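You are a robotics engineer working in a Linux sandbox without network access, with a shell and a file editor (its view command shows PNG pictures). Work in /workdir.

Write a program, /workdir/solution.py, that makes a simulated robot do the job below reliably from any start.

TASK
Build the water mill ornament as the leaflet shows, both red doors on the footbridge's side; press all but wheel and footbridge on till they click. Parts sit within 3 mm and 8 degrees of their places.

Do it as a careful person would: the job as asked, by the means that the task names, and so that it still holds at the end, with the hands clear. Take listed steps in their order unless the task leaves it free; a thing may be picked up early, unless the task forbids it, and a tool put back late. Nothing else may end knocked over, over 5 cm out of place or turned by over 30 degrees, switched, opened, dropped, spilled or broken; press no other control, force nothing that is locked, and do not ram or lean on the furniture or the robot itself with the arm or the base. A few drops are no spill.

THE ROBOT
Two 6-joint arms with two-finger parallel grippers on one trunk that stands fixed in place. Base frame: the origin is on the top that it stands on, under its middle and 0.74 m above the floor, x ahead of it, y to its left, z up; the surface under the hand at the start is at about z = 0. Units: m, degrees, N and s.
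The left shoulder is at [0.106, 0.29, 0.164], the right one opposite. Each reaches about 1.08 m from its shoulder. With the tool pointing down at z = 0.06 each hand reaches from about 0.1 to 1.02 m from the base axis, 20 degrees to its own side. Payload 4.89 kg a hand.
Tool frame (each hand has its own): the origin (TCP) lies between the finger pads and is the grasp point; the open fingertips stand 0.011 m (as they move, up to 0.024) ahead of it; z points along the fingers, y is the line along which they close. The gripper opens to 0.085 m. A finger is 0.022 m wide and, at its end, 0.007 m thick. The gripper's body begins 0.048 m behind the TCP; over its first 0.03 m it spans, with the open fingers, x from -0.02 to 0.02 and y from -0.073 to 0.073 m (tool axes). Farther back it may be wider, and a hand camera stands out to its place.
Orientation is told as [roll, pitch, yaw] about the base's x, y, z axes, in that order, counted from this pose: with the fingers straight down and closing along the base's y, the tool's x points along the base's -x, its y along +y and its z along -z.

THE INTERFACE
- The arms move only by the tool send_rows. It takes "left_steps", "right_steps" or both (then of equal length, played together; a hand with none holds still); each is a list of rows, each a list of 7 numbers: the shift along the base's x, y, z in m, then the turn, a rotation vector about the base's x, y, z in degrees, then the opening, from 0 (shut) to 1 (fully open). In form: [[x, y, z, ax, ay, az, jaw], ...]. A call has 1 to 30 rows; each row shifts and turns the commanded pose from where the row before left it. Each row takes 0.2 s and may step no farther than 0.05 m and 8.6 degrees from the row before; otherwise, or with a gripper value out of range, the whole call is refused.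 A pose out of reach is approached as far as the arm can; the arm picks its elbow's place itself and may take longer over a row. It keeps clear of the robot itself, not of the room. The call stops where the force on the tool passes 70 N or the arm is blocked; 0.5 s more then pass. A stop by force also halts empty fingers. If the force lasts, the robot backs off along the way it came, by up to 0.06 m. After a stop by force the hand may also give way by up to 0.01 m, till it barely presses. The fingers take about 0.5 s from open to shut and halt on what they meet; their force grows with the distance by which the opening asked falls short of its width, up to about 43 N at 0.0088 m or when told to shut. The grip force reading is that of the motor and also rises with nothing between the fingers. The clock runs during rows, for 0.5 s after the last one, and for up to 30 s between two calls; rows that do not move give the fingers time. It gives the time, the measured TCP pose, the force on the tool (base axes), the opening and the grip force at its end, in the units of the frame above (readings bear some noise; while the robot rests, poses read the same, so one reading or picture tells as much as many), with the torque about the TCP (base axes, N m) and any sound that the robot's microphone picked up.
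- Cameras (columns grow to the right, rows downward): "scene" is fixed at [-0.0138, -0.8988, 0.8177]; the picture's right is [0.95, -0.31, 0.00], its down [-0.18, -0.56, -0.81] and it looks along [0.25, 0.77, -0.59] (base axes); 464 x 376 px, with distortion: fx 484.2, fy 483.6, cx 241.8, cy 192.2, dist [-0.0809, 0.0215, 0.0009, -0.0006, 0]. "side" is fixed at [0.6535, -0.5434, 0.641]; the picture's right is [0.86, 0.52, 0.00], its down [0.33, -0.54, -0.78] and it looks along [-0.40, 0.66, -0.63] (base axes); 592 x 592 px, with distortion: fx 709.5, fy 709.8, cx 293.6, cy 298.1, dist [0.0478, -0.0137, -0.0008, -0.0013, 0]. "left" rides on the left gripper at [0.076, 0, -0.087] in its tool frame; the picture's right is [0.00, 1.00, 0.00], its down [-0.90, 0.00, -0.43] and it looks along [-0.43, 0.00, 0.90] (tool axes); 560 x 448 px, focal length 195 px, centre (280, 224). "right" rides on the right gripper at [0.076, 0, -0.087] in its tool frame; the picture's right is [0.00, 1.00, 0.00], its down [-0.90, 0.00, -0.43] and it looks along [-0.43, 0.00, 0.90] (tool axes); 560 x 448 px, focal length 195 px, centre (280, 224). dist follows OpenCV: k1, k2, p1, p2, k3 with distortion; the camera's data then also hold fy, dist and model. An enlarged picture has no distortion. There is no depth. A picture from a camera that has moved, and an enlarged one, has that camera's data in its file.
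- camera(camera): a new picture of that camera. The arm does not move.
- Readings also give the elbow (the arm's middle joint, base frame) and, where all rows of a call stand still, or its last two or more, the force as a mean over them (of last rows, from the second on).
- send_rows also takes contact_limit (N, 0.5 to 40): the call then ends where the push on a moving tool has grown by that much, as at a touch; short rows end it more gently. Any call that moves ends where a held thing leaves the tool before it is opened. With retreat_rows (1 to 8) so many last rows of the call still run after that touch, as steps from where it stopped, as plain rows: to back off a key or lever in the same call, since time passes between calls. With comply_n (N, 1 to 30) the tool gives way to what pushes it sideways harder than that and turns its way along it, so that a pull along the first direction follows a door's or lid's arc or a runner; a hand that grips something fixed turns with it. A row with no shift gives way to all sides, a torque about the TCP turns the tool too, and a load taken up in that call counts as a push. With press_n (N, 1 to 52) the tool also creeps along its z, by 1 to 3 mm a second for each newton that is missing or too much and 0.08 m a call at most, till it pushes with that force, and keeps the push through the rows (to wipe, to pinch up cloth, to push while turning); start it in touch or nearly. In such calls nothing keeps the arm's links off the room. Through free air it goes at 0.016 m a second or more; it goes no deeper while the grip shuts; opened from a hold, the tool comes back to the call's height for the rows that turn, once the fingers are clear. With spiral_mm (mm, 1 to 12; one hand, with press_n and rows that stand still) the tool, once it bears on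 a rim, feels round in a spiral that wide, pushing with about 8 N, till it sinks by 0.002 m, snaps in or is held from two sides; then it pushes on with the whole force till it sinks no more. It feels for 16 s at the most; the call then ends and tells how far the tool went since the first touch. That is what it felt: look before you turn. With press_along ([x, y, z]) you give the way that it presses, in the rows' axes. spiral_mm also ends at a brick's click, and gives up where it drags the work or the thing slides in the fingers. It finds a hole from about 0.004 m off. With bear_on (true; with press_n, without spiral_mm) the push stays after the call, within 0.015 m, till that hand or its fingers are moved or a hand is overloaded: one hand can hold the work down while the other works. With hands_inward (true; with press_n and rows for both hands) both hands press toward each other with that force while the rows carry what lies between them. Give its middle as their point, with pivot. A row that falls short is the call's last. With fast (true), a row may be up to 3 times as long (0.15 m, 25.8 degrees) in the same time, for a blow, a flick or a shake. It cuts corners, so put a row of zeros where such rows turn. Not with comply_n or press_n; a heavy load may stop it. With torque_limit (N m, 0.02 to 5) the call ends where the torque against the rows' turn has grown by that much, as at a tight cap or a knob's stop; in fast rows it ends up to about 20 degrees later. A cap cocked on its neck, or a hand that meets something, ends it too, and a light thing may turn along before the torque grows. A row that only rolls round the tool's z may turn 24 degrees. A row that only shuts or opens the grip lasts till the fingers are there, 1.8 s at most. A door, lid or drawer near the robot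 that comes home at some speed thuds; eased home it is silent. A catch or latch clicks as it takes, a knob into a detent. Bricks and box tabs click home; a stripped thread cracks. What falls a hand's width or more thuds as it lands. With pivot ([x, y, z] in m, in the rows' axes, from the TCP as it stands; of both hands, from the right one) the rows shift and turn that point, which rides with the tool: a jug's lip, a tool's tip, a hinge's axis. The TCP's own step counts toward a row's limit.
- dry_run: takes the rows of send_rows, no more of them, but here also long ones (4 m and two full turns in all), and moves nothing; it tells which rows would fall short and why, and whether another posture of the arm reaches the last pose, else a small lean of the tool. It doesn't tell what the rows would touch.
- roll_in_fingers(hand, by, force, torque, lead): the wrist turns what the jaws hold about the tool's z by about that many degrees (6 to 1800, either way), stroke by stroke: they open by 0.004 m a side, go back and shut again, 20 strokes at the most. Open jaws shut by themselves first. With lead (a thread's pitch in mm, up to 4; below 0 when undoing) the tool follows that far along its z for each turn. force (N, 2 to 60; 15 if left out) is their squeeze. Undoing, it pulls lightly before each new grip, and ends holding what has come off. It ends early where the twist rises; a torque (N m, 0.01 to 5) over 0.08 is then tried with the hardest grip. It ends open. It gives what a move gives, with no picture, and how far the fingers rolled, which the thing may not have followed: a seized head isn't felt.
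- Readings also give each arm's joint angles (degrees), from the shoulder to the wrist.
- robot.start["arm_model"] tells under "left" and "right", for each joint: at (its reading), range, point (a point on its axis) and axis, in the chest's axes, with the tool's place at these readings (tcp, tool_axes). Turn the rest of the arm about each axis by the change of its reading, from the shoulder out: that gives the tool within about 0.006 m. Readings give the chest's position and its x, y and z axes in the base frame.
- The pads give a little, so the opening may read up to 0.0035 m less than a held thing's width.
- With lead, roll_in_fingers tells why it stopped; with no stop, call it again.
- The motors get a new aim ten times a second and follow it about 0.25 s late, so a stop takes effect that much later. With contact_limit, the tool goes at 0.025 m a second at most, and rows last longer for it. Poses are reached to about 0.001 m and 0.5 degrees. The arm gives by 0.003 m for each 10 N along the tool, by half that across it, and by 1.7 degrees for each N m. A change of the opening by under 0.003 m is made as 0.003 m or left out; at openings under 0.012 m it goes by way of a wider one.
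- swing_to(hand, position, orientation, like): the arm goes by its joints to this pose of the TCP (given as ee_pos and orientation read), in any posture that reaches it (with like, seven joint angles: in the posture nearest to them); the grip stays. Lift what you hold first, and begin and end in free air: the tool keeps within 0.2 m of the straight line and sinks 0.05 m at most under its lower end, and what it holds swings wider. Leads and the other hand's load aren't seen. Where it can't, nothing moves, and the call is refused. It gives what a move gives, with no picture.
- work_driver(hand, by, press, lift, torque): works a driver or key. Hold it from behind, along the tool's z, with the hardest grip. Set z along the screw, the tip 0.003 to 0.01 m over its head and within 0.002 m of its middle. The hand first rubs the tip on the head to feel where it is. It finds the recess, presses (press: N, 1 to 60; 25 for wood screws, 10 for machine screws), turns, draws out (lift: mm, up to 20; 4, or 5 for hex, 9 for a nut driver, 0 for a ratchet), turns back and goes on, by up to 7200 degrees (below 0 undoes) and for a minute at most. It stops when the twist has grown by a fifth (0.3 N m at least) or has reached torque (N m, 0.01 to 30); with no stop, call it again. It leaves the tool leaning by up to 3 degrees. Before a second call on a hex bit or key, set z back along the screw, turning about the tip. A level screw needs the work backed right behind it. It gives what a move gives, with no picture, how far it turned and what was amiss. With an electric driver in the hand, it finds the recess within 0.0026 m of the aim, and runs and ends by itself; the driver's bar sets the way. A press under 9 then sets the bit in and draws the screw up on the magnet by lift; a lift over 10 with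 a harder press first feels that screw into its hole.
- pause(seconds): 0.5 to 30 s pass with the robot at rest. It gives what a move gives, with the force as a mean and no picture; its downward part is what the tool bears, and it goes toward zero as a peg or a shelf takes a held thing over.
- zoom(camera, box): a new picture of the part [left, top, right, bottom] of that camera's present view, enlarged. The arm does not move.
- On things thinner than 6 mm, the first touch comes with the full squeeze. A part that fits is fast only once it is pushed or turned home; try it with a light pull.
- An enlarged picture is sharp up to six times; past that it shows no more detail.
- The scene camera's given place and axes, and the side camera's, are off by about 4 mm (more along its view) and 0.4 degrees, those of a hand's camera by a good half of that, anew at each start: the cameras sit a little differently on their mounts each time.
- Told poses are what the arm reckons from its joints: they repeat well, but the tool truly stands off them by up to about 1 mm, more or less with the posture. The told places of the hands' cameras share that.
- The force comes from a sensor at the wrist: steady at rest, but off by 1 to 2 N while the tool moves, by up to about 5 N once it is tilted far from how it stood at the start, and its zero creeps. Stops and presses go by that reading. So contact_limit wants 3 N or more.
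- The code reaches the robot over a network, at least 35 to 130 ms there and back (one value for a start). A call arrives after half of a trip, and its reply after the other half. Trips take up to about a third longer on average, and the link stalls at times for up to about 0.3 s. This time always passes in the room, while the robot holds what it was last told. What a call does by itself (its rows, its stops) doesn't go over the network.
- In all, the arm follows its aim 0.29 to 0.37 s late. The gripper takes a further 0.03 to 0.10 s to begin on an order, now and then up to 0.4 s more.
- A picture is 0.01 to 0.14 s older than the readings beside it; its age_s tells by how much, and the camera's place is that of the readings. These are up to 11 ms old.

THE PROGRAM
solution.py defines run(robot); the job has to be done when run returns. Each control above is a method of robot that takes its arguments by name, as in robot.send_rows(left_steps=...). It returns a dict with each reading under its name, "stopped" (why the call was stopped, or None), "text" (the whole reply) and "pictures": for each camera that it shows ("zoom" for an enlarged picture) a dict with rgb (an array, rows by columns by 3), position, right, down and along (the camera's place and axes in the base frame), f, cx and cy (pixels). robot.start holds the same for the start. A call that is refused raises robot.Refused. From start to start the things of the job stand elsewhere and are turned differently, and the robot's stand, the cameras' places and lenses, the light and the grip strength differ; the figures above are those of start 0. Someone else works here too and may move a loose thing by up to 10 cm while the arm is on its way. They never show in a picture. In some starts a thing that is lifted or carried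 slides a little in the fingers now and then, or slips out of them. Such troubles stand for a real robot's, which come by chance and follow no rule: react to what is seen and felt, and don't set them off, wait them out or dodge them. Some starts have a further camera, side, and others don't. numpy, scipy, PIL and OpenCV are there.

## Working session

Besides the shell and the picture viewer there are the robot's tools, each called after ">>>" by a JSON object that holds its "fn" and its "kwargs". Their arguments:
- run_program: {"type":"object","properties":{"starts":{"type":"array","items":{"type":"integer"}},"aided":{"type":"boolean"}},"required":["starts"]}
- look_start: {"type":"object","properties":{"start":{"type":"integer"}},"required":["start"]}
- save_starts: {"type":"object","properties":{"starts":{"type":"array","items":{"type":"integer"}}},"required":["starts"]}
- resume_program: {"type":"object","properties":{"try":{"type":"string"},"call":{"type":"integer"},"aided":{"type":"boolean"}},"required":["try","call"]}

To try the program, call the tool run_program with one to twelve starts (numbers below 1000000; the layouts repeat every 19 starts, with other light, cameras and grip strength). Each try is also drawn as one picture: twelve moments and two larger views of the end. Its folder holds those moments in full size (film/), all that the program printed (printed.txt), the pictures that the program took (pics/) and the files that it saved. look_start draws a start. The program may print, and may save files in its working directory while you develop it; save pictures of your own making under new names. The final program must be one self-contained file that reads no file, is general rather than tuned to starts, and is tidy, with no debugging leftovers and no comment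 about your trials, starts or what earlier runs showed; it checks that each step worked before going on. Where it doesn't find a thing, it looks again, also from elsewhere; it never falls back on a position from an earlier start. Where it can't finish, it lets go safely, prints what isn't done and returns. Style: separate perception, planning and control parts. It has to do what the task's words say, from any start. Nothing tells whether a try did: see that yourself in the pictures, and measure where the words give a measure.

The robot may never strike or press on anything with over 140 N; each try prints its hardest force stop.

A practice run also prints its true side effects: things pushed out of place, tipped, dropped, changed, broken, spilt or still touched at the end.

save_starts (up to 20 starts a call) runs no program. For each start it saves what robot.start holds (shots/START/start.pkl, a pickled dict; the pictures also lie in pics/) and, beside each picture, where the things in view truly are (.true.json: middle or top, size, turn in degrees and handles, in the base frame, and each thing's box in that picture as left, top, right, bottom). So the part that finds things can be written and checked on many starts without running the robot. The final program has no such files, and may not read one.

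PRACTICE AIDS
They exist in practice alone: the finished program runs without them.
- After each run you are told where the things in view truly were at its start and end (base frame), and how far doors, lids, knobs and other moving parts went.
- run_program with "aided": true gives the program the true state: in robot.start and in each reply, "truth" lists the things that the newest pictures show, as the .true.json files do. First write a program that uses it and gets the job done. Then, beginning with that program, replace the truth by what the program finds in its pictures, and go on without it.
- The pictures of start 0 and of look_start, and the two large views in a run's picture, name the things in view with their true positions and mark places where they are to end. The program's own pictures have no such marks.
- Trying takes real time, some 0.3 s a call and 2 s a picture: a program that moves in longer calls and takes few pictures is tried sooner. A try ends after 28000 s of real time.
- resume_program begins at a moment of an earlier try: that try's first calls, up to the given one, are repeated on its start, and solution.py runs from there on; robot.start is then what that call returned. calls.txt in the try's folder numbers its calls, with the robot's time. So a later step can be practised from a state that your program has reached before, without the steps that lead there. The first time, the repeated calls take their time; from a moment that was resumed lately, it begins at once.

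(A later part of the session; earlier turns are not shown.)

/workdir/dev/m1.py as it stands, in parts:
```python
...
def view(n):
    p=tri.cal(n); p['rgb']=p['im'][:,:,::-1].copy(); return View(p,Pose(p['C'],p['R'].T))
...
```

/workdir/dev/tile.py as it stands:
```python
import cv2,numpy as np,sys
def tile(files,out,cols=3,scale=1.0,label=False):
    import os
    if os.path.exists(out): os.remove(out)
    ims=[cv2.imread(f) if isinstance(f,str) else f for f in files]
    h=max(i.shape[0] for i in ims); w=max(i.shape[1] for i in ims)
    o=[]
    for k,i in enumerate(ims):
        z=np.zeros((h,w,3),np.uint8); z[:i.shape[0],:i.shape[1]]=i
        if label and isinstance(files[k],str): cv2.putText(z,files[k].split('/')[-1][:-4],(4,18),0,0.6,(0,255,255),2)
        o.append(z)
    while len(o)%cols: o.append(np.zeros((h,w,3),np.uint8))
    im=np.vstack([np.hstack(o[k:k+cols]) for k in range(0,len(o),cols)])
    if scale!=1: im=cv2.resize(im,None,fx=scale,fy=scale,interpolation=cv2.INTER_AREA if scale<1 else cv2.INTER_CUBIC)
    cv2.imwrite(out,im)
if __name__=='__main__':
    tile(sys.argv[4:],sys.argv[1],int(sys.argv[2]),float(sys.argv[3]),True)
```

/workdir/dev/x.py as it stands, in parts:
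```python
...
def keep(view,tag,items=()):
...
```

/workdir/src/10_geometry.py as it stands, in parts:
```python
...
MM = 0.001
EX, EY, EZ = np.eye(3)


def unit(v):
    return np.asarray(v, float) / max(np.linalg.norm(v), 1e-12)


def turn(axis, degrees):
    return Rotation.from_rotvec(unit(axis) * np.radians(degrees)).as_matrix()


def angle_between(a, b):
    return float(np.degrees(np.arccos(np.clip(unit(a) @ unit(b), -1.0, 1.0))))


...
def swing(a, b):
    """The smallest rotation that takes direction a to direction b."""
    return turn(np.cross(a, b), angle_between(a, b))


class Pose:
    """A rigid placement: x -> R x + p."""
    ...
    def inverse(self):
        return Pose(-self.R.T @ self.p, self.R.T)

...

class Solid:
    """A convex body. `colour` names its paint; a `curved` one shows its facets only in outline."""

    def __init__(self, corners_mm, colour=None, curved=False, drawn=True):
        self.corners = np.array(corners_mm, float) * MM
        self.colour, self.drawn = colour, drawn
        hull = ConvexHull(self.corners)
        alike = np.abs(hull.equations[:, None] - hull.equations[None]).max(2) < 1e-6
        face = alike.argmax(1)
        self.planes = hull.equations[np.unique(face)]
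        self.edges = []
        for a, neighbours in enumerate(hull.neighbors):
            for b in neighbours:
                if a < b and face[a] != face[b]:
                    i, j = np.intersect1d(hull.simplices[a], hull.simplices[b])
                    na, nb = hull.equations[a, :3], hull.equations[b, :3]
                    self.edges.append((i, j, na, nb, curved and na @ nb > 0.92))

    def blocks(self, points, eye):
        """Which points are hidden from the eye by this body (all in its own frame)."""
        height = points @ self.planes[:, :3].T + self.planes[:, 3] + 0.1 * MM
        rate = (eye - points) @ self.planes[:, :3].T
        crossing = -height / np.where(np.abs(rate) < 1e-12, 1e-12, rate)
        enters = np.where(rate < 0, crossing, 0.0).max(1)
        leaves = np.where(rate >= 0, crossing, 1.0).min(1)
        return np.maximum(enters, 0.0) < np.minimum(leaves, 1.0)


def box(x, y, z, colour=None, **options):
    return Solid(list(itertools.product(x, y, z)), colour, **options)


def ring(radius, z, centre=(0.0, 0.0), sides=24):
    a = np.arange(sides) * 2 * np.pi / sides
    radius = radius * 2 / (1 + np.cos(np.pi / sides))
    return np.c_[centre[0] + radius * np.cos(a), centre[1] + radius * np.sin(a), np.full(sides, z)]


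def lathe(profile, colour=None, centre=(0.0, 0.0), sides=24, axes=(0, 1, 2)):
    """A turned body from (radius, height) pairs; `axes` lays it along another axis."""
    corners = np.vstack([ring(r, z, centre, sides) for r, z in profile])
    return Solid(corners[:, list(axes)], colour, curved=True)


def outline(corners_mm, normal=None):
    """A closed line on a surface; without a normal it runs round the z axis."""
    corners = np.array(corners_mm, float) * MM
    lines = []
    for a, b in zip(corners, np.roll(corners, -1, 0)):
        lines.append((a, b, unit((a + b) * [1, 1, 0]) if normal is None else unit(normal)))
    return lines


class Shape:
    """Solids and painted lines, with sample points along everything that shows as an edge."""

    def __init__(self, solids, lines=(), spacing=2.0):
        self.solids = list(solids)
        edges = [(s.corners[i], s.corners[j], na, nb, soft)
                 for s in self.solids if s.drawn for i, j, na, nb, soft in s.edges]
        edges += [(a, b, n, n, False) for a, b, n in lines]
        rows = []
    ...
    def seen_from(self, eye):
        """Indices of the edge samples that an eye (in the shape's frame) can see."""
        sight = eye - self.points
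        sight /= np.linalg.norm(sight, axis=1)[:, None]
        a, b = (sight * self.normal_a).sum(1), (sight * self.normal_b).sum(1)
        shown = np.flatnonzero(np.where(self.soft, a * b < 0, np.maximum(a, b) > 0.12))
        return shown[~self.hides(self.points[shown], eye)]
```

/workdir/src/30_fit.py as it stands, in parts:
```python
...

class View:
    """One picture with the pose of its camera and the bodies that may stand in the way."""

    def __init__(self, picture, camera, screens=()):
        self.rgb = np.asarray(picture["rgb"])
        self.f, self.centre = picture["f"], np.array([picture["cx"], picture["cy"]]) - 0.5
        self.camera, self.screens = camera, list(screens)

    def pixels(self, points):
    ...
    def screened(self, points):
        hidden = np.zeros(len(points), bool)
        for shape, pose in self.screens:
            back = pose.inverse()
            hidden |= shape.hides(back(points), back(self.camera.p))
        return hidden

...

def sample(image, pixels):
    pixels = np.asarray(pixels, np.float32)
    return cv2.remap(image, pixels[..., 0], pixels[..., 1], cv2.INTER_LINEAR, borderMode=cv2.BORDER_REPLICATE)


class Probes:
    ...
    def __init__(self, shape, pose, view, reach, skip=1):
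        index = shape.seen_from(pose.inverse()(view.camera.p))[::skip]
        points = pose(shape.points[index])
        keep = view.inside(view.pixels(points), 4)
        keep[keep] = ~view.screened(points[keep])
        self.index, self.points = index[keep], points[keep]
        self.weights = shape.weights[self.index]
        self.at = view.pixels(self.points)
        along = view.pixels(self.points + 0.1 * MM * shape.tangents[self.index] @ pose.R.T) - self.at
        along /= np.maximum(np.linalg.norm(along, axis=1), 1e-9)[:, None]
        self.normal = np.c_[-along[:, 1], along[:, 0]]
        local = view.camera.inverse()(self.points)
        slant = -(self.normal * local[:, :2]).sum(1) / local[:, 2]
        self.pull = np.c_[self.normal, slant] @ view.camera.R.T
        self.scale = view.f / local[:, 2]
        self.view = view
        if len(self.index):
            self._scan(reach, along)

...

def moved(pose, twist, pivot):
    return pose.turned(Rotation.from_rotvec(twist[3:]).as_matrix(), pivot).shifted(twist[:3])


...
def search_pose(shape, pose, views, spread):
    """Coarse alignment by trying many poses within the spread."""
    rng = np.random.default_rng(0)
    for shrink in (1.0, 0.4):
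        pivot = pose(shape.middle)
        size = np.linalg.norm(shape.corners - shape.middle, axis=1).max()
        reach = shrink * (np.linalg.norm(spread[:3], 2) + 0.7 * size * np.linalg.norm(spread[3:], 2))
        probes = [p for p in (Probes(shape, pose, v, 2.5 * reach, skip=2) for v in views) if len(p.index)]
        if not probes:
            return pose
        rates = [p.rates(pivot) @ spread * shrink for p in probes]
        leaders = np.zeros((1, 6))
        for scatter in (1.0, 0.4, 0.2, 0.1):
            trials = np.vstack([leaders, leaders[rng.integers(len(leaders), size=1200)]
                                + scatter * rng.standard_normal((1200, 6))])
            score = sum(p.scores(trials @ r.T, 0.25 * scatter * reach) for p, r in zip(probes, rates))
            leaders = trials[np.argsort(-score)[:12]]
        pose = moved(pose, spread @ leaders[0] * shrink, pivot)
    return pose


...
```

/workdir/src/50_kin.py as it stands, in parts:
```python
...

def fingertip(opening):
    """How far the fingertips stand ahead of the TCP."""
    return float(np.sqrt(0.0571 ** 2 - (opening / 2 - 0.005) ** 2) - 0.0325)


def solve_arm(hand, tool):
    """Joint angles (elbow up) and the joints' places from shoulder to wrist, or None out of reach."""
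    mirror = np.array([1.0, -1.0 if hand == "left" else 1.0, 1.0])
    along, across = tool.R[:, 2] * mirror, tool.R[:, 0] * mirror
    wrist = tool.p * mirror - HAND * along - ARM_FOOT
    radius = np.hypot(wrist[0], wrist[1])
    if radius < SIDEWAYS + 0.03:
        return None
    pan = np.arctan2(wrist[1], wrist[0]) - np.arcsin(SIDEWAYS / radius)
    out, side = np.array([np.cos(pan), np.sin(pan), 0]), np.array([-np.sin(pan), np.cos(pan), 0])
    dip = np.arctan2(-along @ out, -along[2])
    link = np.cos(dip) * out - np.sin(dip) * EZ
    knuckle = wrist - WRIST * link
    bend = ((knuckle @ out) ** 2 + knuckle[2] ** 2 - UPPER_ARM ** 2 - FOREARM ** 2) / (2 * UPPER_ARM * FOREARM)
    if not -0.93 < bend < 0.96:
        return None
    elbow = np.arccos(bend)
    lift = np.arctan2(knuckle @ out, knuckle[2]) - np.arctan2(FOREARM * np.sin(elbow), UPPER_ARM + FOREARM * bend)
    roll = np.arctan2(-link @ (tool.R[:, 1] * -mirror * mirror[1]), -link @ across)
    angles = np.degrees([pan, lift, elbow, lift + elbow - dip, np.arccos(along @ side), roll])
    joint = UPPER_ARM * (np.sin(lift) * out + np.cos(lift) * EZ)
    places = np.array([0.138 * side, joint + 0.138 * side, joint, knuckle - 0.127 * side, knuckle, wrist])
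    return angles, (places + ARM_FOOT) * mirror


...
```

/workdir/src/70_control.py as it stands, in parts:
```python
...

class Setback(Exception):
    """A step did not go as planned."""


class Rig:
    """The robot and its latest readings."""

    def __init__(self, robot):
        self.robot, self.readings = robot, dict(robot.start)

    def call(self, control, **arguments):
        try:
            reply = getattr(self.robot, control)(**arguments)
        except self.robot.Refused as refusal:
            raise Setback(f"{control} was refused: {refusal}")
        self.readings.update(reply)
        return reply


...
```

View /workdir/view/a.png

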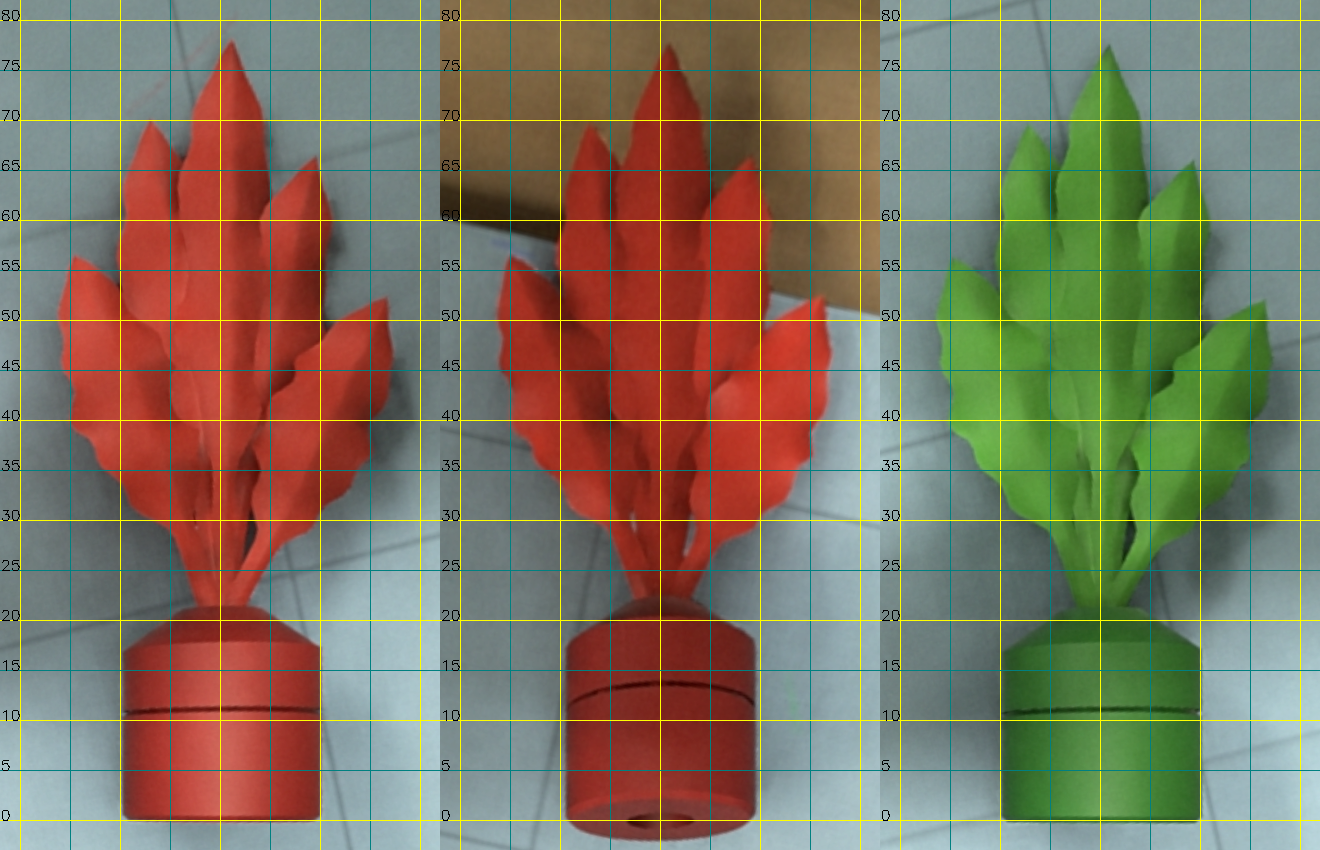

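```bash
cd /workdir && mkdir -p old && cp -r src old/src_v0 && cat > src/00_head.py <<'E'
"""Builds the water mill ornament: model, perception, planning, control, and the job itself."""

import collections
import dataclasses
import functools
import itertools

import cv2
import numpy as np
from scipy import ndimage
from scipy.spatial import ConvexHull
from scipy.spatial.transform import Rotation


class Setback(Exception):
    """A step did not go as planned."""

E
python3 - <<'E'
s=open('/workdir/src/10_geometry.py').read()
head=s[:s.index('class Solid:')]
mid=s[s.index('def box('):s.index('class Shape:')]
solid='''class Solid:
    """A convex body. `paint` names its colour; a `curved` one shows its facets only in outline."""

    def __init__(self, corners_mm, paint=None, curved=False, drawn=True):
        self.corners = np.array(corners_mm, float) * MM
        self.paint, self.drawn = paint, drawn
        hull = ConvexHull(self.corners)
        self.triangles, self.normals = self.corners[hull.simplices], hull.equations[:, :3]
        face = (np.abs(hull.equations[:, None] - hull.equations[None]).max(2) < 1e-6).argmax(1)
        self.planes = hull.equations[np.unique(face)]
        self.edges = []
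        for a, neighbours in enumerate(hull.neighbors):
            for b in neighbours:
                if a < b and face[a] != face[b]:
                    ends = self.corners[np.intersect1d(hull.simplices[a], hull.simplices[b])]
                    soft = curved and self.normals[a] @ self.normals[b] > 0.92
                    self.edges.append((*ends, self.normals[a], self.normals[b], soft))


'''
shape='''def points_along(a, b, spacing):
    count = max(1, round(np.linalg.norm(b - a) / spacing))
    return a + (b - a) * (np.arange(count)[:, None] + 0.5) / count


class Shape:
    """Solids and painted lines, with sample points on their edges and faces."""

    def __init__(self, solids, lines=(), spacing=2.0):
        self.solids, self.lines, self.spacing = list(solids), list(lines), spacing * MM
        self.corners = np.vstack([s.corners for s in self.solids])
        self.low, self.high = self.corners.min(0), self.corners.max(0)
        self.middle, self.radius = (self.low + self.high) / 2, np.linalg.norm(self.high - self.low) / 2
        self.planes = np.vstack([s.planes for s in self.solids])
        self.firsts = np.cumsum([0] + [len(s.planes) for s in self.solids[:-1]])

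    @functools.cached_property
    def edges(self):
        """Samples along everything that can show as an edge in a picture."""
        rows = []
        for a, b, na, nb, soft in [e for s in self.solids if s.drawn for e in s.edges] + self.lines:
            points = points_along(a, b, self.spacing)
            weight = min(1.0, 2 * np.linalg.norm(b - a) / len(points) / self.spacing)
            rows += [(point, unit(b - a), na, nb, soft, weight) for point in points]
        return Edges(*map(np.array, zip(*rows)))

    @functools.cached_property
    def swatches(self):
        """Samples spread evenly over the faces, each standing for the same area."""
        triangles = np.vstack([s.triangles for s in self.solids])
        normals = np.vstack([s.normals for s in self.solids])
        paints = np.array([s.paint for s in self.solids for _ in s.normals])
        sides = triangles[:, 1:] - triangles[:, :1]
        areas = np.cumsum(np.linalg.norm(np.cross(sides[:, 0], sides[:, 1]), axis=1) / 2)
        steps = np.arange(SWATCHES) + 0.5
        index = np.searchsorted(areas, steps / SWATCHES * areas[-1])
        shares = steps[:, None] * [0.7548777, 0.5698403] % 1
        shares = np.where(shares.sum(1, keepdims=True) > 1, 1 - shares, shares)
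        points = triangles[index, 0] + (shares[..., None] * sides[index]).sum(1)
        return Swatches(points, normals[index], paints[index], areas[-1] / SWATCHES)

    @functools.cached_property
    def skin(self):
        """Samples that stand for the body when its distance to another is measured."""
        samples = [points_along(a, b, 1.5 * self.spacing) for s in self.solids for a, b, *_ in s.edges]
        samples = np.vstack(samples + [self.corners])
        return samples[np.unique(np.rint(samples / (0.6 * self.spacing)), axis=0, return_index=True)[1]]

    def distance(self, points, limit):
        """The least distance of any of the points (negative inside), if it is under the limit."""
        near = points[((points > self.low - limit) & (points < self.high + limit)).all(1)]
        heights = near @ self.planes[:, :3].T + self.planes[:, 3]
        return float(np.maximum.reduceat(heights, self.firsts, axis=1).min(initial=limit))

    def hides(self, points, eye):
        """Which points are hidden from the eye by this shape (all in its own frame)."""
        hidden, sight = np.zeros(len(points), bool), eye - points
        passing = np.linalg.norm(np.cross(sight, self.middle - points), axis=1)
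        near = passing < self.radius * np.linalg.norm(sight, axis=1)
        height = points[near] @ self.planes[:, :3].T + self.planes[:, 3] + 0.1 * MM
        rate = sight[near] @ self.planes[:, :3].T
        crossing = -height / np.where(np.abs(rate) < 1e-12, 1e-12, rate)
        enters = np.maximum.reduceat(np.where(rate < 0, crossing, 0.0), self.firsts, axis=1)
        leaves = np.minimum.reduceat(np.where(rate >= 0, crossing, 1.0), self.firsts, axis=1)
        hidden[near] = (np.maximum(enters, 0.0) < np.minimum(leaves, 1.0)).any(1)
        return hidden

    def edges_seen_from(self, eye):
        """Indices of the edge samples that an eye (in the shape's frame) can see."""
        sight = eye - self.edges.points
        sight /= np.linalg.norm(sight, axis=1)[:, None]
        a, b = (sight * self.edges.normal_a).sum(1), (sight * self.edges.normal_b).sum(1)
        shown = np.flatnonzero(np.where(self.edges.soft, a * b < 0, np.maximum(a, b) > 0.12))
        return shown[~self.hides(self.edges.points[shown], eye)]


def clearance(shape, pose, bodies, limit):
    """How far a shape stays from the table top and from (shape, pose) bodies, up to the limit."""
    least = min(limit, pose(shape.corners)[:, 2].min())
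    for other, other_pose in bodies:
        into = other_pose.inverse() @ pose
        if np.linalg.norm(into(shape.middle) - other.middle) < shape.radius + other.radius + limit:
            least = min(least, other.distance(into(shape.skin), limit), shape.distance(into.inverse()(other.skin), limit))
    return least
'''
head=head.replace('''EX, EY, EZ = np.eye(3)
''','''EX, EY, EZ = np.eye(3)
SWATCHES = 1200

Edges = collections.namedtuple("Edges", "points tangents normal_a normal_b soft weights")
Swatches = collections.namedtuple("Swatches", "points normals paints area")
''')
mid=mid.replace('colour','paint').replace('''    lines = []
    for a, b in zip(corners, np.roll(corners, -1, 0)):
        lines.append((a, b, unit((a + b) * [1, 1, 0]) if normal is None else unit(normal)))
    return lines
''','''    lines = []
    for a, b in zip(corners, np.roll(corners, -1, 0)):
        facing = unit((a + b) * [1, 1, 0] if normal is None else normal)
        lines.append((a, b, facing, facing, False))
    return lines
''')
open('/workdir/src/10_geometry.py','w').write(head+solid+mid+shape)

s=open('/workdir/src/30_fit.py').read()
s=s.replace('shape.seen_from(','shape.edges_seen_from(').replace('shape.points[','shape.edges.points[').replace('shape.weights[','shape.edges.weights[').replace('shape.tangents[','shape.edges.tangents[')
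s=s.replace('''        size = np.linalg.norm(shape.corners - shape.middle, axis=1).max()
''','').replace('0.7 * size *','0.6 * shape.radius *')
i,j=s.index('class View:'),s.index('def sample(')
s=s[:i]+'''# Hues are (log red/green, log blue/green) less those of the board: a range and its width.
PAINTS = {
    "board": ((0.0, 0.0), (0.0, 0.0), 0.035), "table": ((0.27, -0.32), (0.35, -0.41), 0.04),
    "paper": ((0.17, -0.16), (0.22, -0.23), 0.04), "rock": ((0.20, -0.21), (0.225, -0.25), 0.03),
    "water": ((-0.16, 0.09), (-0.28, 0.13), 0.035), "grey": ((0.11, -0.09), (0.19, -0.16), 0.03),
    "cream": ((0.18, -0.21), (0.24, -0.29), 0.03), "red": ((0.72, -0.22), (1.2, -0.42), 0.09),
    "crimson": ((0.6, -0.07), (1.3, -0.25), 0.08), "brown": ((0.40, -0.22), (0.64, -0.46), 0.06),
    "wood": ((0.39, -0.32), (0.46, -0.46), 0.035), "ochre": ((0.38, -0.46), (0.47, -0.72), 0.04),
    "orange": ((0.58, -0.5), (0.74, -0.84), 0.06), "blue": ((-0.27, 0.2), (-0.48, 0.31), 0.045),
    "green": ((-0.15, -0.4), (-0.45, -1.1), 0.14),
}


class View:
    """One picture with the pose of its camera and the bodies that may stand in the way."""

    def __init__(self, picture, camera, tint=(0.0, 0.0), screens=()):
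        self.rgb = np.asarray(picture["rgb"])
        self.f, self.centre = picture["f"], np.array([picture["cx"], picture["cy"]]) - 0.5
        self.camera, self.tint, self.screens = camera, np.float32(tint), list(screens)
        self.likenesses = {}

    def pixels(self, points):
        local = self.camera.inverse()(points)
        return local[..., :2] / np.maximum(local[..., 2:], 1e-3) * self.f + self.centre

    def at_height(self, pixels, z):
        """The points at that height which show at these pixels."""
        flat = (np.asarray(pixels) - self.centre) / self.f
        rays = np.concatenate([flat, np.ones_like(flat[..., :1])], -1) @ self.camera.R.T
        return self.camera.p + rays * (z - self.camera.p[2]) / np.minimum(rays[..., 2:], -0.05)

    def inside(self, pixels, margin=0):
        rows, columns = self.rgb.shape[:2]
        return ((pixels >= margin) & (pixels <= [columns - 1 - margin, rows - 1 - margin])).all(-1)

    def shows(self, points, margin=0):
        shown = self.inside(self.pixels(points), margin)
        shown[shown] = in_sight(points[shown], self.camera.p, self.screens)
        return shown

    @functools.cached_property
    def slopes(self):
        """Brightness gradients of the three channels, in units of the picture's grain."""
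        tone = cv2.GaussianBlur(np.sqrt(self.rgb.astype(np.float32) + 4.0), (0, 0), 0.9)
        across, down = cv2.Scharr(tone, cv2.CV_32F, 1, 0), cv2.Scharr(tone, cv2.CV_32F, 0, 1)
        grain = max(float(np.median(np.sqrt((across ** 2 + down ** 2).sum(2)))), 0.4)
        return across / grain, down / grain

    @functools.cached_property
    def hues(self):
        tone = np.log(cv2.GaussianBlur(self.rgb.astype(np.float32), (0, 0), 1.0) + 6.0)
        return tone[..., ::2] - tone[..., 1:2]

    def likeness(self, paint):
        """How much each pixel looks like that paint, from 0 to 1."""
        if paint not in self.likenesses:
            first, last, width = map(np.float32, PAINTS[paint])
            offset, span = self.hues - self.tint - first, last - first
            offset -= np.clip(offset @ span / max(span @ span, 1e-9), 0, 1)[..., None] * span
            self.likenesses[paint] = 1 / (1 + ((offset ** 2).sum(2) / (1.5 * width) ** 2) ** 2)
        return self.likenesses[paint]


def in_sight(points, eye, screens):
    free = np.ones(len(points), bool)
    for shape, pose in screens:
        back = pose.inverse()
        free[free] = ~shape.hides(back(points[free]), back(eye))
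    return free


'''+s[j:]
s=s.replace('''        keep = view.inside(view.pixels(points), 4)
        keep[keep] = ~view.screened(points[keep])
''','''        keep = view.shows(points, margin=4)
''')
s=s.replace('''def moved(pose, twist, pivot):''','''def colour_match(shape, pose, view, shifts=np.zeros((1, 3))):
    """For each shift of the shape, the area seen in its own paints less the area seen in others; and the area seen."""
    swatches, eye = shape.swatches, pose.inverse()(view.camera.p)
    sight = eye - swatches.points
    facing = (sight * swatches.normals).sum(1) / np.linalg.norm(sight, axis=1)
    index = np.flatnonzero(facing > 0.05)
    index = index[~shape.hides(swatches.points[index], eye)]
    index = index[view.shows(pose(swatches.points[index]))]
    middle = pose(shape.middle)
    slides = view.pixels(middle + shifts) - view.pixels(middle)
    evidence = np.zeros(len(shifts))
    for paint in set(swatches.paints[index]) - {None}:
        own = index[swatches.paints[index] == paint]
        pixels = view.pixels(pose(swatches.points[own]))[None] + slides[:, None]
        evidence += (2 * sample(view.likeness(paint), pixels) - 1) @ facing[own]
    return evidence * swatches.area, facing[index].sum() * swatches.area


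def moved(pose, twist, pivot):''')
open('/workdir/src/30_fit.py','w').write(s)
E
cat > src/20_model.py <<'E'
# ---------------------------------------------------------------------------
# Model of the kit (millimetres; every part stands on z = 0 as it is built in)
# ---------------------------------------------------------------------------

ROCK_TOP = 18.0
ROCK_OUTLINE = [(-131.0, 17.9), (-124.4, 39.0), (-97.8, 55.2), (-58.8, 62.0), (-19.4, 64.7), (16.0, 66.0),
                (55.5, 63.7), (92.5, 54.2), (116.8, 37.4), (127.3, 17.8), (128.5, -1.8), (124.9, -21.1),
                (116.1, -41.3), (94.3, -59.2), (55.8, -68.5), (17.5, -69.1), (-22.4, -68.3), (-58.7, -66.8),
                (-99.6, -60.2), (-123.8, -42.6), (-128.5, -21.5)]
STREAM_BANKS = [((24.6, 57.8), (48.5, 52.4)), ((17.0, 23.4), (41.8, 22.1)), ((21.8, -14.1), (46.6, -14.9)),
                ((19.2, -40.0), (44.2, -38.9)), ((24.5, -63.1), (48.5, -57.6))]
RIPPLE = [(35.4, 52.6), (30.5, 22.7), (35.4, -14.4), (32.9, -57.9)]
MILL, BEARINGS, NOZZLE, CHIMNEY = (-32.0, 18.0), (30.0, 18.0), (72.0, 22.0), (-16.0, 0.0)
GREEN_PEG, RED_PEG, BRIDGE_PEGS = (-102.0, 2.0), (102.0, -16.0), ((9.0, -42.0), (57.0, -42.0))
LEAVES = [[(-2, 21), (-14.5, 40), (-16, 50), (-14.5, 56.5), (-7, 49), (1, 21)],
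          [(-2, 21), (-10.3, 56), (-7, 70), (-3, 63), (1, 21)],
          [(-2, 21), (-4.2, 64), (1, 78), (4.8, 67), (2, 21)],
          [(0, 21), (4, 61), (9.5, 66), (11, 60), (9.5, 47), (2, 21)],
          [(1, 21), (4.5, 42), (10.5, 49), (16.7, 52), (17, 44), (13, 33)]]


def spigot(centre, bottom, top, paint):
    steps = ((21.45, bottom), (21.45, top - 1.5), (19.95, top))
    return Solid([(centre[0] + a * h, centre[1] + b * h, z) for a in (-1, 1) for b in (-1, 1) for h, z in steps], paint)


def peg(centre, radius, bottom, top):
    return lathe([(radius, bottom), (radius, top - 1), (radius - 1, top)], None, centre, sides=16)


def fork(centre, inner, bottom, notch, top, paint):
    """Two notched posts that take the wheel's axle."""
    solids = []
    for side in (-1, 1):
        ys = (centre[1] + side * inner, centre[1] + side * (inner + 5))
        solids.append(box((centre[0] - 9, centre[0] + 9), ys, (bottom, notch), paint))
        prong = ((3.6, notch), (9, notch), (9, top), (5.8, top), (3.6, top - 4))
        solids += [Solid([(centre[0] + s * x, y, z) for y in ys for x, z in prong], paint) for s in (-1, 1)]
    return solids


def socket_lines(radius, groove):
    """The groove round a push-on foot and the hole under it."""
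    return outline(ring(radius, groove - 0.5)) + outline(ring(radius, groove)) + outline(ring(3.3, 0), -EZ)


def base_shape():
    flat = lambda points, z=ROCK_TOP: np.c_[points, np.full(len(points), z)]
    left, right = np.array(STREAM_BANKS).transpose(1, 0, 2)
    solids = [Solid(np.vstack([flat(ROCK_OUTLINE, 0), flat(ROCK_OUTLINE)]), "rock", drawn=False)]
    for a, b in zip(STREAM_BANKS, STREAM_BANKS[1:]):
        solids.append(Solid(np.vstack([flat(a + b, ROCK_TOP - 1), flat(a + b, ROCK_TOP + 0.12)]), "water", drawn=False))
    solids += [spigot(MILL, ROCK_TOP, 24, "grey"), peg(NOZZLE, 3, ROCK_TOP, 26)]
    solids += [peg(p, 3, ROCK_TOP, 27) for p in (GREEN_PEG, RED_PEG)] + [peg(p, 2.5, ROCK_TOP, 27) for p in BRIDGE_PEGS]
    solids += fork(BEARINGS, 12.5, ROCK_TOP, 48.8, 58, "rock")
    ripple = np.vstack([flat(RIPPLE) + 1.2 * EX, flat(RIPPLE)[::-1] - 1.2 * EX])
    lines = [flat(ROCK_OUTLINE), flat(np.vstack([left, right[::-1]])), ripple]
    return Shape(solids, [piece for line in lines for piece in outline(line, EZ)])


def storey_shape(height, paint):
    door = box((-6.7, 6.7), (-25.12, -24), (0, 24), "red", drawn=False)
    return Shape([box((-25, 25), (-25, 25), (0, height), paint), spigot((0, 0), height, height + 5, paint), door])


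def roof_shape():
    gables = [(x, y, z) for x in (-26, 26) for y, z in ((-31, 8), (31, 8), (0, 34))]
    return Shape([box((-26, 26), (-27, 27), (0, 8), "red"), Solid(gables, "red"),
                  box((-24, -8), (-8, 8), (26, 35), "grey"), peg(CHIMNEY, 3, 35, 42)])


def wheel_shape():
    """Its origin is the middle of the axle, which lies along y."""
    across = (0, 2, 1)
    solids = [lathe([(28, 7 * s), (28, 9 * s)], "brown", sides=32, axes=across) for s in (-1, 1)]
    solids += [lathe([(26.5, -7), (26.5, 7)], "brown", axes=across, drawn=False),
               lathe([(2.4, -21), (3, -20.4), (3, 20.4), (2.4, 21)], "brown", sides=16, axes=across)]
    return Shape(solids, [line for s in (-1, 1) for line in outline(ring(20, 9 * s, sides=32)[:, across], s * EY)])


def bridge_shape():
    solids = [box((-32, 32), (-13, 13), (0, 4.6), "ochre")]
    for ys in ((-13, -10.6), (10.6, 13)):
        solids.append(box((-32, 32), ys, (15.2, 18.6), "ochre"))
        solids += [box((x - 2, x + 2), ys, (4.6, 15.2), "ochre") for x in range(-30, 31, 15)]
    return Shape(solids, [line for x in (-24, 24) for line in outline(ring(3.5, 4.6, (x, 0), 16), EZ)])


def air_stone_shape():
    return Shape([lathe([(6.5, 0), (7, 0.5), (7, 21), (6, 22)], "blue")], socket_lines(7, 9), spacing=1.2)


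def pot_shape():
    solids = [lathe([(6.3, 0), (6.9, 0.6), (6.9, 18)], "orange"), lathe([(6.9, 18), (7.5, 19), (7.5, 22)], "orange")]
    return Shape(solids, socket_lines(6.9, 9) + outline(ring(5, 22), EZ), spacing=1.2)


def plant_shape(paint):
    leaves = [Solid([(x, y, z) for x, z in leaf for y in (-1.2, 1.2)], paint, drawn=False) for leaf in LEAVES]
    foot = lathe([(9, 0), (9.5, 0.5), (9.5, 17), (3, 21)], paint)
    return Shape([foot] + leaves, socket_lines(9.5, 11), spacing=1.2)


def turns(axis, count):
    return tuple(turn(axis, 360 * k / count) for k in range(count))


# A box in a part whose two faces across `axis` take the pads; `cost` tells against it.
Pinch = collections.namedtuple("Pinch", "axis x y z cost", defaults=[0.0])
# Where the fingertips bear when they press a part home, how far apart, and their headings.
Push = collections.namedtuple("Push", "point opening headings")


@dataclasses.dataclass(eq=False)
class Part:
    name: str
    shape: Shape
    seat: tuple = (0, 0, 0)
    lead: float = 0.0             # how far it slides onto its peg
    pinches: tuple = ()
    push: Push = None             # None for the parts that do not click
    axle: np.ndarray = None       # the axis about which the gripped piece is round
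    same: tuple = turns(EZ, 1)    # turns that make no difference once it is built in
    alike: tuple = turns(EZ, 1)   # turns that do, but look much the same
    leafy: bool = False

    @functools.cached_property
    def rests(self):
        """The attitudes in which it can lie on a flat top, the upright one first."""
        planes, downs = ConvexHull(self.shape.corners).equations, []
        centre = self.shape.swatches.points.mean(0)
        for plane in sorted(planes, key=lambda plane: (plane[2] > -0.999, -plane[:3] @ centre - plane[3])):
            foot = centre - (plane[:3] @ centre + plane[3]) * plane[:3]
            known = any(angle_between(same @ plane[:3], down) < 25 for same in self.same for down in downs)
            if not known and (planes[:, :3] @ foot + planes[:, 3]).max() < 0.1 * MM:
                downs.append(plane[:3])
        return [swing(down, -EZ) for down in downs]


def storey(name, height, paint, level, lead):
    pinches = tuple(Pinch(axis, (-25, 25), (-25, 25), (0, height)) for axis in (0, 1))
    return Part(name, storey_shape(height, paint), (*MILL, level), lead, pinches,
                Push((0, 0, height + 5), 0.0, range(0, 360, 90)), alike=turns(EZ, 4))


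def stub(name, shape, seat, lead, radius):
    pinches = (Pinch(0, (-radius, radius), (0, 0), (1, 22)), Pinch(2, (-5, 5), (-5, 5), (0, 22), 2.0))
    return Part(name, shape, seat, lead, pinches, Push((0, 0, 22), 0.0, range(0, 360, 30)),
                axle=EZ, same=turns(EZ, 12), alike=turns(EX, 2))


def plant(name, paint, place):
    return Part(name, plant_shape(paint), (*place, ROCK_TOP), 9, (Pinch(0, (-9.5, 9.5), (0, 0), (1, 17)),),
                Push((0, 0, 19.2), 0.012, (0, 180)), axle=EZ, same=turns(EZ, 2), leafy=True)


BASE = Part("base", base_shape(), pinches=tuple(Pinch(0, (21, 39), y, (24, 58)) for y in ((0.5, 5.5), (30.5, 35.5))))
WHEEL_REST = Part("wheel rest", Shape([box((-30, 30), (-28, 28), (0, 5), "wood")] + fork((0, 0), 13, 5, 35, 44, "wood")))
WHEEL_ON_REST = Pose((0, 0, 38 * MM))
WHEEL = Part("wheel", wheel_shape(), (*BEARINGS, 51.8), 9,
             (Pinch(1, (-14, 14), (-9, 9), (11, 27)), Pinch(0, (-28, 28), (-9, 9), (0, 0), 3.0)),
             axle=EY, same=tuple(a @ b for a in turns(EZ, 2) for b in turns(EY, 12)))

# In the leaflet's order. Seated, every part has the base's own axes, so both doors face the footbridge.
STEPS = [
    stub("air stone", air_stone_shape(), (*NOZZLE, ROCK_TOP), 8, 7.0),
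    WHEEL,
    storey("stone storey", 40, "grey", ROCK_TOP, 6),
    storey("timbered storey", 34, "cream", 58, 5),
    Part("roof", roof_shape(), (*MILL, 92), 5,
         (Pinch(0, (-26, 26), (-14, 14), (0, 22)), Pinch(1, (-26, 26), (-31, 31), (8, 8), 3.0)),
         Push((4, 0, 34), 0.0, (90, 270)), alike=turns(EZ, 2)),
    stub("chimney pot", pot_shape(), (*np.add(MILL, CHIMNEY), 127), 7, 7.3),
    Part("footbridge", bridge_shape(), (*np.mean(BRIDGE_PEGS, 0), ROCK_TOP), 9,
         (Pinch(1, (-32, 32), (-13, 13), (0, 18.6)), Pinch(0, (-32, 32), (-13, 13), (0, 4.6), 2.0)), same=turns(EZ, 2)),
    plant("green plant", "green", GREEN_PEG),
    plant("red plant", "crimson", RED_PEG),
]

BOARD = Shape([box((-300, 300), (-145, 145), (0, 9), "board")], spacing=4.0)
BOARD_TOP = BOARD.high[2]
LEAFLET = Shape([Solid([(x, y, z) for x in (-212, 212) for y, z in ((0, 0), (0, 4), (120, 267), (195, 0))])], spacing=6.0)
TRUNK = Shape([box((-200, 62), (-60, 60), (0, 700))], spacing=8.0)
E
python3 - <<'E'
s=open('/workdir/src/10_geometry.py').read()
s=s.replace('''def lathe(profile, paint=None, centre=(0.0, 0.0), sides=24, axes=(0, 1, 2)):''','''def lathe(profile, paint=None, centre=(0.0, 0.0), sides=24, axes=(0, 1, 2), drawn=True):''').replace('paint, curved=True)','paint, curved=True, drawn=drawn)')
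s=s.replace('''    return turn(np.cross(a, b), angle_between(a, b))''','''    axis = np.cross(a, b)
    return turn(axis if axis.any() else np.cross(a, np.roll(a, 1)), angle_between(a, b))''')
open('/workdir/src/10_geometry.py','w').write(s)
E
cat > src/25_gripper.py <<'E'
def fingertip(opening):
    """How far the fingertips stand ahead of the TCP."""
    return float(np.sqrt(0.0571 ** 2 - (opening / 2 - 0.005) ** 2) - 0.0325)


@functools.lru_cache(maxsize=None)
def gripper_solids(opening_mm):
    """Pads, finger backs, linkage, body and the box on it, in the tool's frame."""
    half, tip = opening_mm / 2, fingertip(opening_mm * MM) / MM
    knee_y, knee_z = np.interp(half, (0, 25, 42.7), (63, 68, 69)), np.interp(half, (0, 25, 42.7), (-66, -77, -88))
    solids = []
    for s in (-1, 1):
        pad = [(half, tip), (half + 7.4, tip), (half, tip - 37.5), (half + 7.4, tip - 37.5)]
        back = [(half + 7, tip - 7), (half + 13.2, tip - 10), (half + 7, tip - 40), (half + 14.5, tip - 40)]
        outer = [(half + 10, tip - 38), (half + 30, tip - 45), (half + 34, tip - 52), (knee_y, knee_z),
                 (knee_y - 4, knee_z - 5), (30, -95)]
        inner = [(half, tip - 40), (half + 12, tip - 38), (half + 14, tip - 46), (7, -84), (20, -84)]
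        for profile, width in ((pad, 11), (back, 8), (outer, 14), (inner, 18)):
            solids.append(Solid([(x, s * y, z) for x in (-width, width) for y, z in profile]))
    palm = [(x, s * y, z) for x in (-19, 19) for s in (-1, 1) for y, z in ((17, -45), (41, -79), (38, -100))]
    return solids + [Solid(palm), lathe([(38, -96), (42, -200)], sides=12), box((-53, -36), (-18, 18), (-118, -82))]


@functools.lru_cache(maxsize=None)
def gripper_shape(opening_mm):
    """What the hand's camera can see of the hand."""
    return Shape(gripper_solids(opening_mm))


@functools.lru_cache(maxsize=None)
def hand_shape(opening_mm):
    """The whole hand, with its camera."""
    camera = [box((62, 97), (-12, 12), (-113, -79)), box((36, 62), (-12, 12), (-125, -96))]
    return Shape(gripper_solids(opening_mm) + camera, spacing=3.0)
E
python3 - <<'E'
s=open('/workdir/src/50_kin.py').read()
i,j=s.index('def fingertip'),s.index('def solve_arm')
open('/workdir/src/50_kin.py','w').write(s[:i]+s[j:])
s=open('/workdir/src/70_control.py').read()
i,j=s.index('class Setback'),s.index('class Rig')
open('/workdir/src/70_control.py','w').write(s[:i]+s[j:])
E
cd dev; python3 - <<'E'
from off import *
import time
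for p in [BASE,WHEEL_REST]+STEPS:
    print(p.name,len(p.shape.skin),[np.round(R.T@-EZ,2).tolist() for R in p.rests])
print(len(hand_shape(30).skin),len(BOARD.skin),len(LEAFLET.skin))
E
```

```text
base 1715 [[0.0, 0.0, -1.0], [-0.02, -0.49, 0.87], [-0.24, -0.09, 0.97], [-0.05, 0.78, 0.62], [-0.04, 1.0, -0.0], [-0.02, -1.0, -0.0], [1.0, 0.06, 0.0], [-1.0, -0.06, 0.0]]
wheel rest 460 [[0.0, 0.0, -1.0], [0.88, 0.0, 0.47], [-0.88, 0.0, 0.47], [0.0, -0.97, 0.25], [0.0, 0.97, 0.25], [0.0, 0.0, 1.0]]
air stone 484 [[0.0, 0.0, -1.0], [-0.79, -0.61, 0.0], [0.0, 0.0, 1.0]]
wheel 1008 [[0.12, 0.9, -0.41], [0.0, 1.0, -0.0], [0.29, 0.0, -0.96]]
stone storey 436 [[0.0, 0.0, -1.0], [0.0, 0.0, 1.0], [0.0, -1.0, 0.01], [1.0, 0.0, -0.0], [-1.0, 0.0, -0.0], [0.0, 1.0, -0.0], [0.0, -0.7, 0.71], [0.7, 0.0, 0.71]]
timbered storey 424 [[0.0, 0.0, -1.0], [0.0, 0.0, 1.0], [0.0, -1.0, -0.0], [1.0, 0.0, -0.0], [-1.0, 0.0, -0.0], [0.0, 1.0, -0.0]]
roof 446 [[0.0, 0.0, -1.0], [0.0, 0.76, 0.65], [0.0, -0.76, 0.65], [-1.0, 0.0, -0.0], [0.2, -0.04, 0.98], [1.0, 0.0, -0.0], [-0.71, 0.09, 0.7]]
chimney pot 548 [[0.0, 0.0, -1.0], [0.61, -0.79, -0.03], [0.0, 0.0, 1.0]]
footbridge 594 [[0.0, 0.0, -1.0], [0.0, 0.0, 1.0], [0.0, -1.0, -0.0], [1.0, 0.0, -0.0]]
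green plant 1039 [[0.0, 0.0, -1.0], [-0.13, -0.98, 0.14], [-0.98, -0.13, -0.13]]
red plant 1039 [[0.0, 0.0, -1.0], [-0.13, -0.98, 0.14], [-0.98, -0.13, -0.13]]
1602 608 366
```

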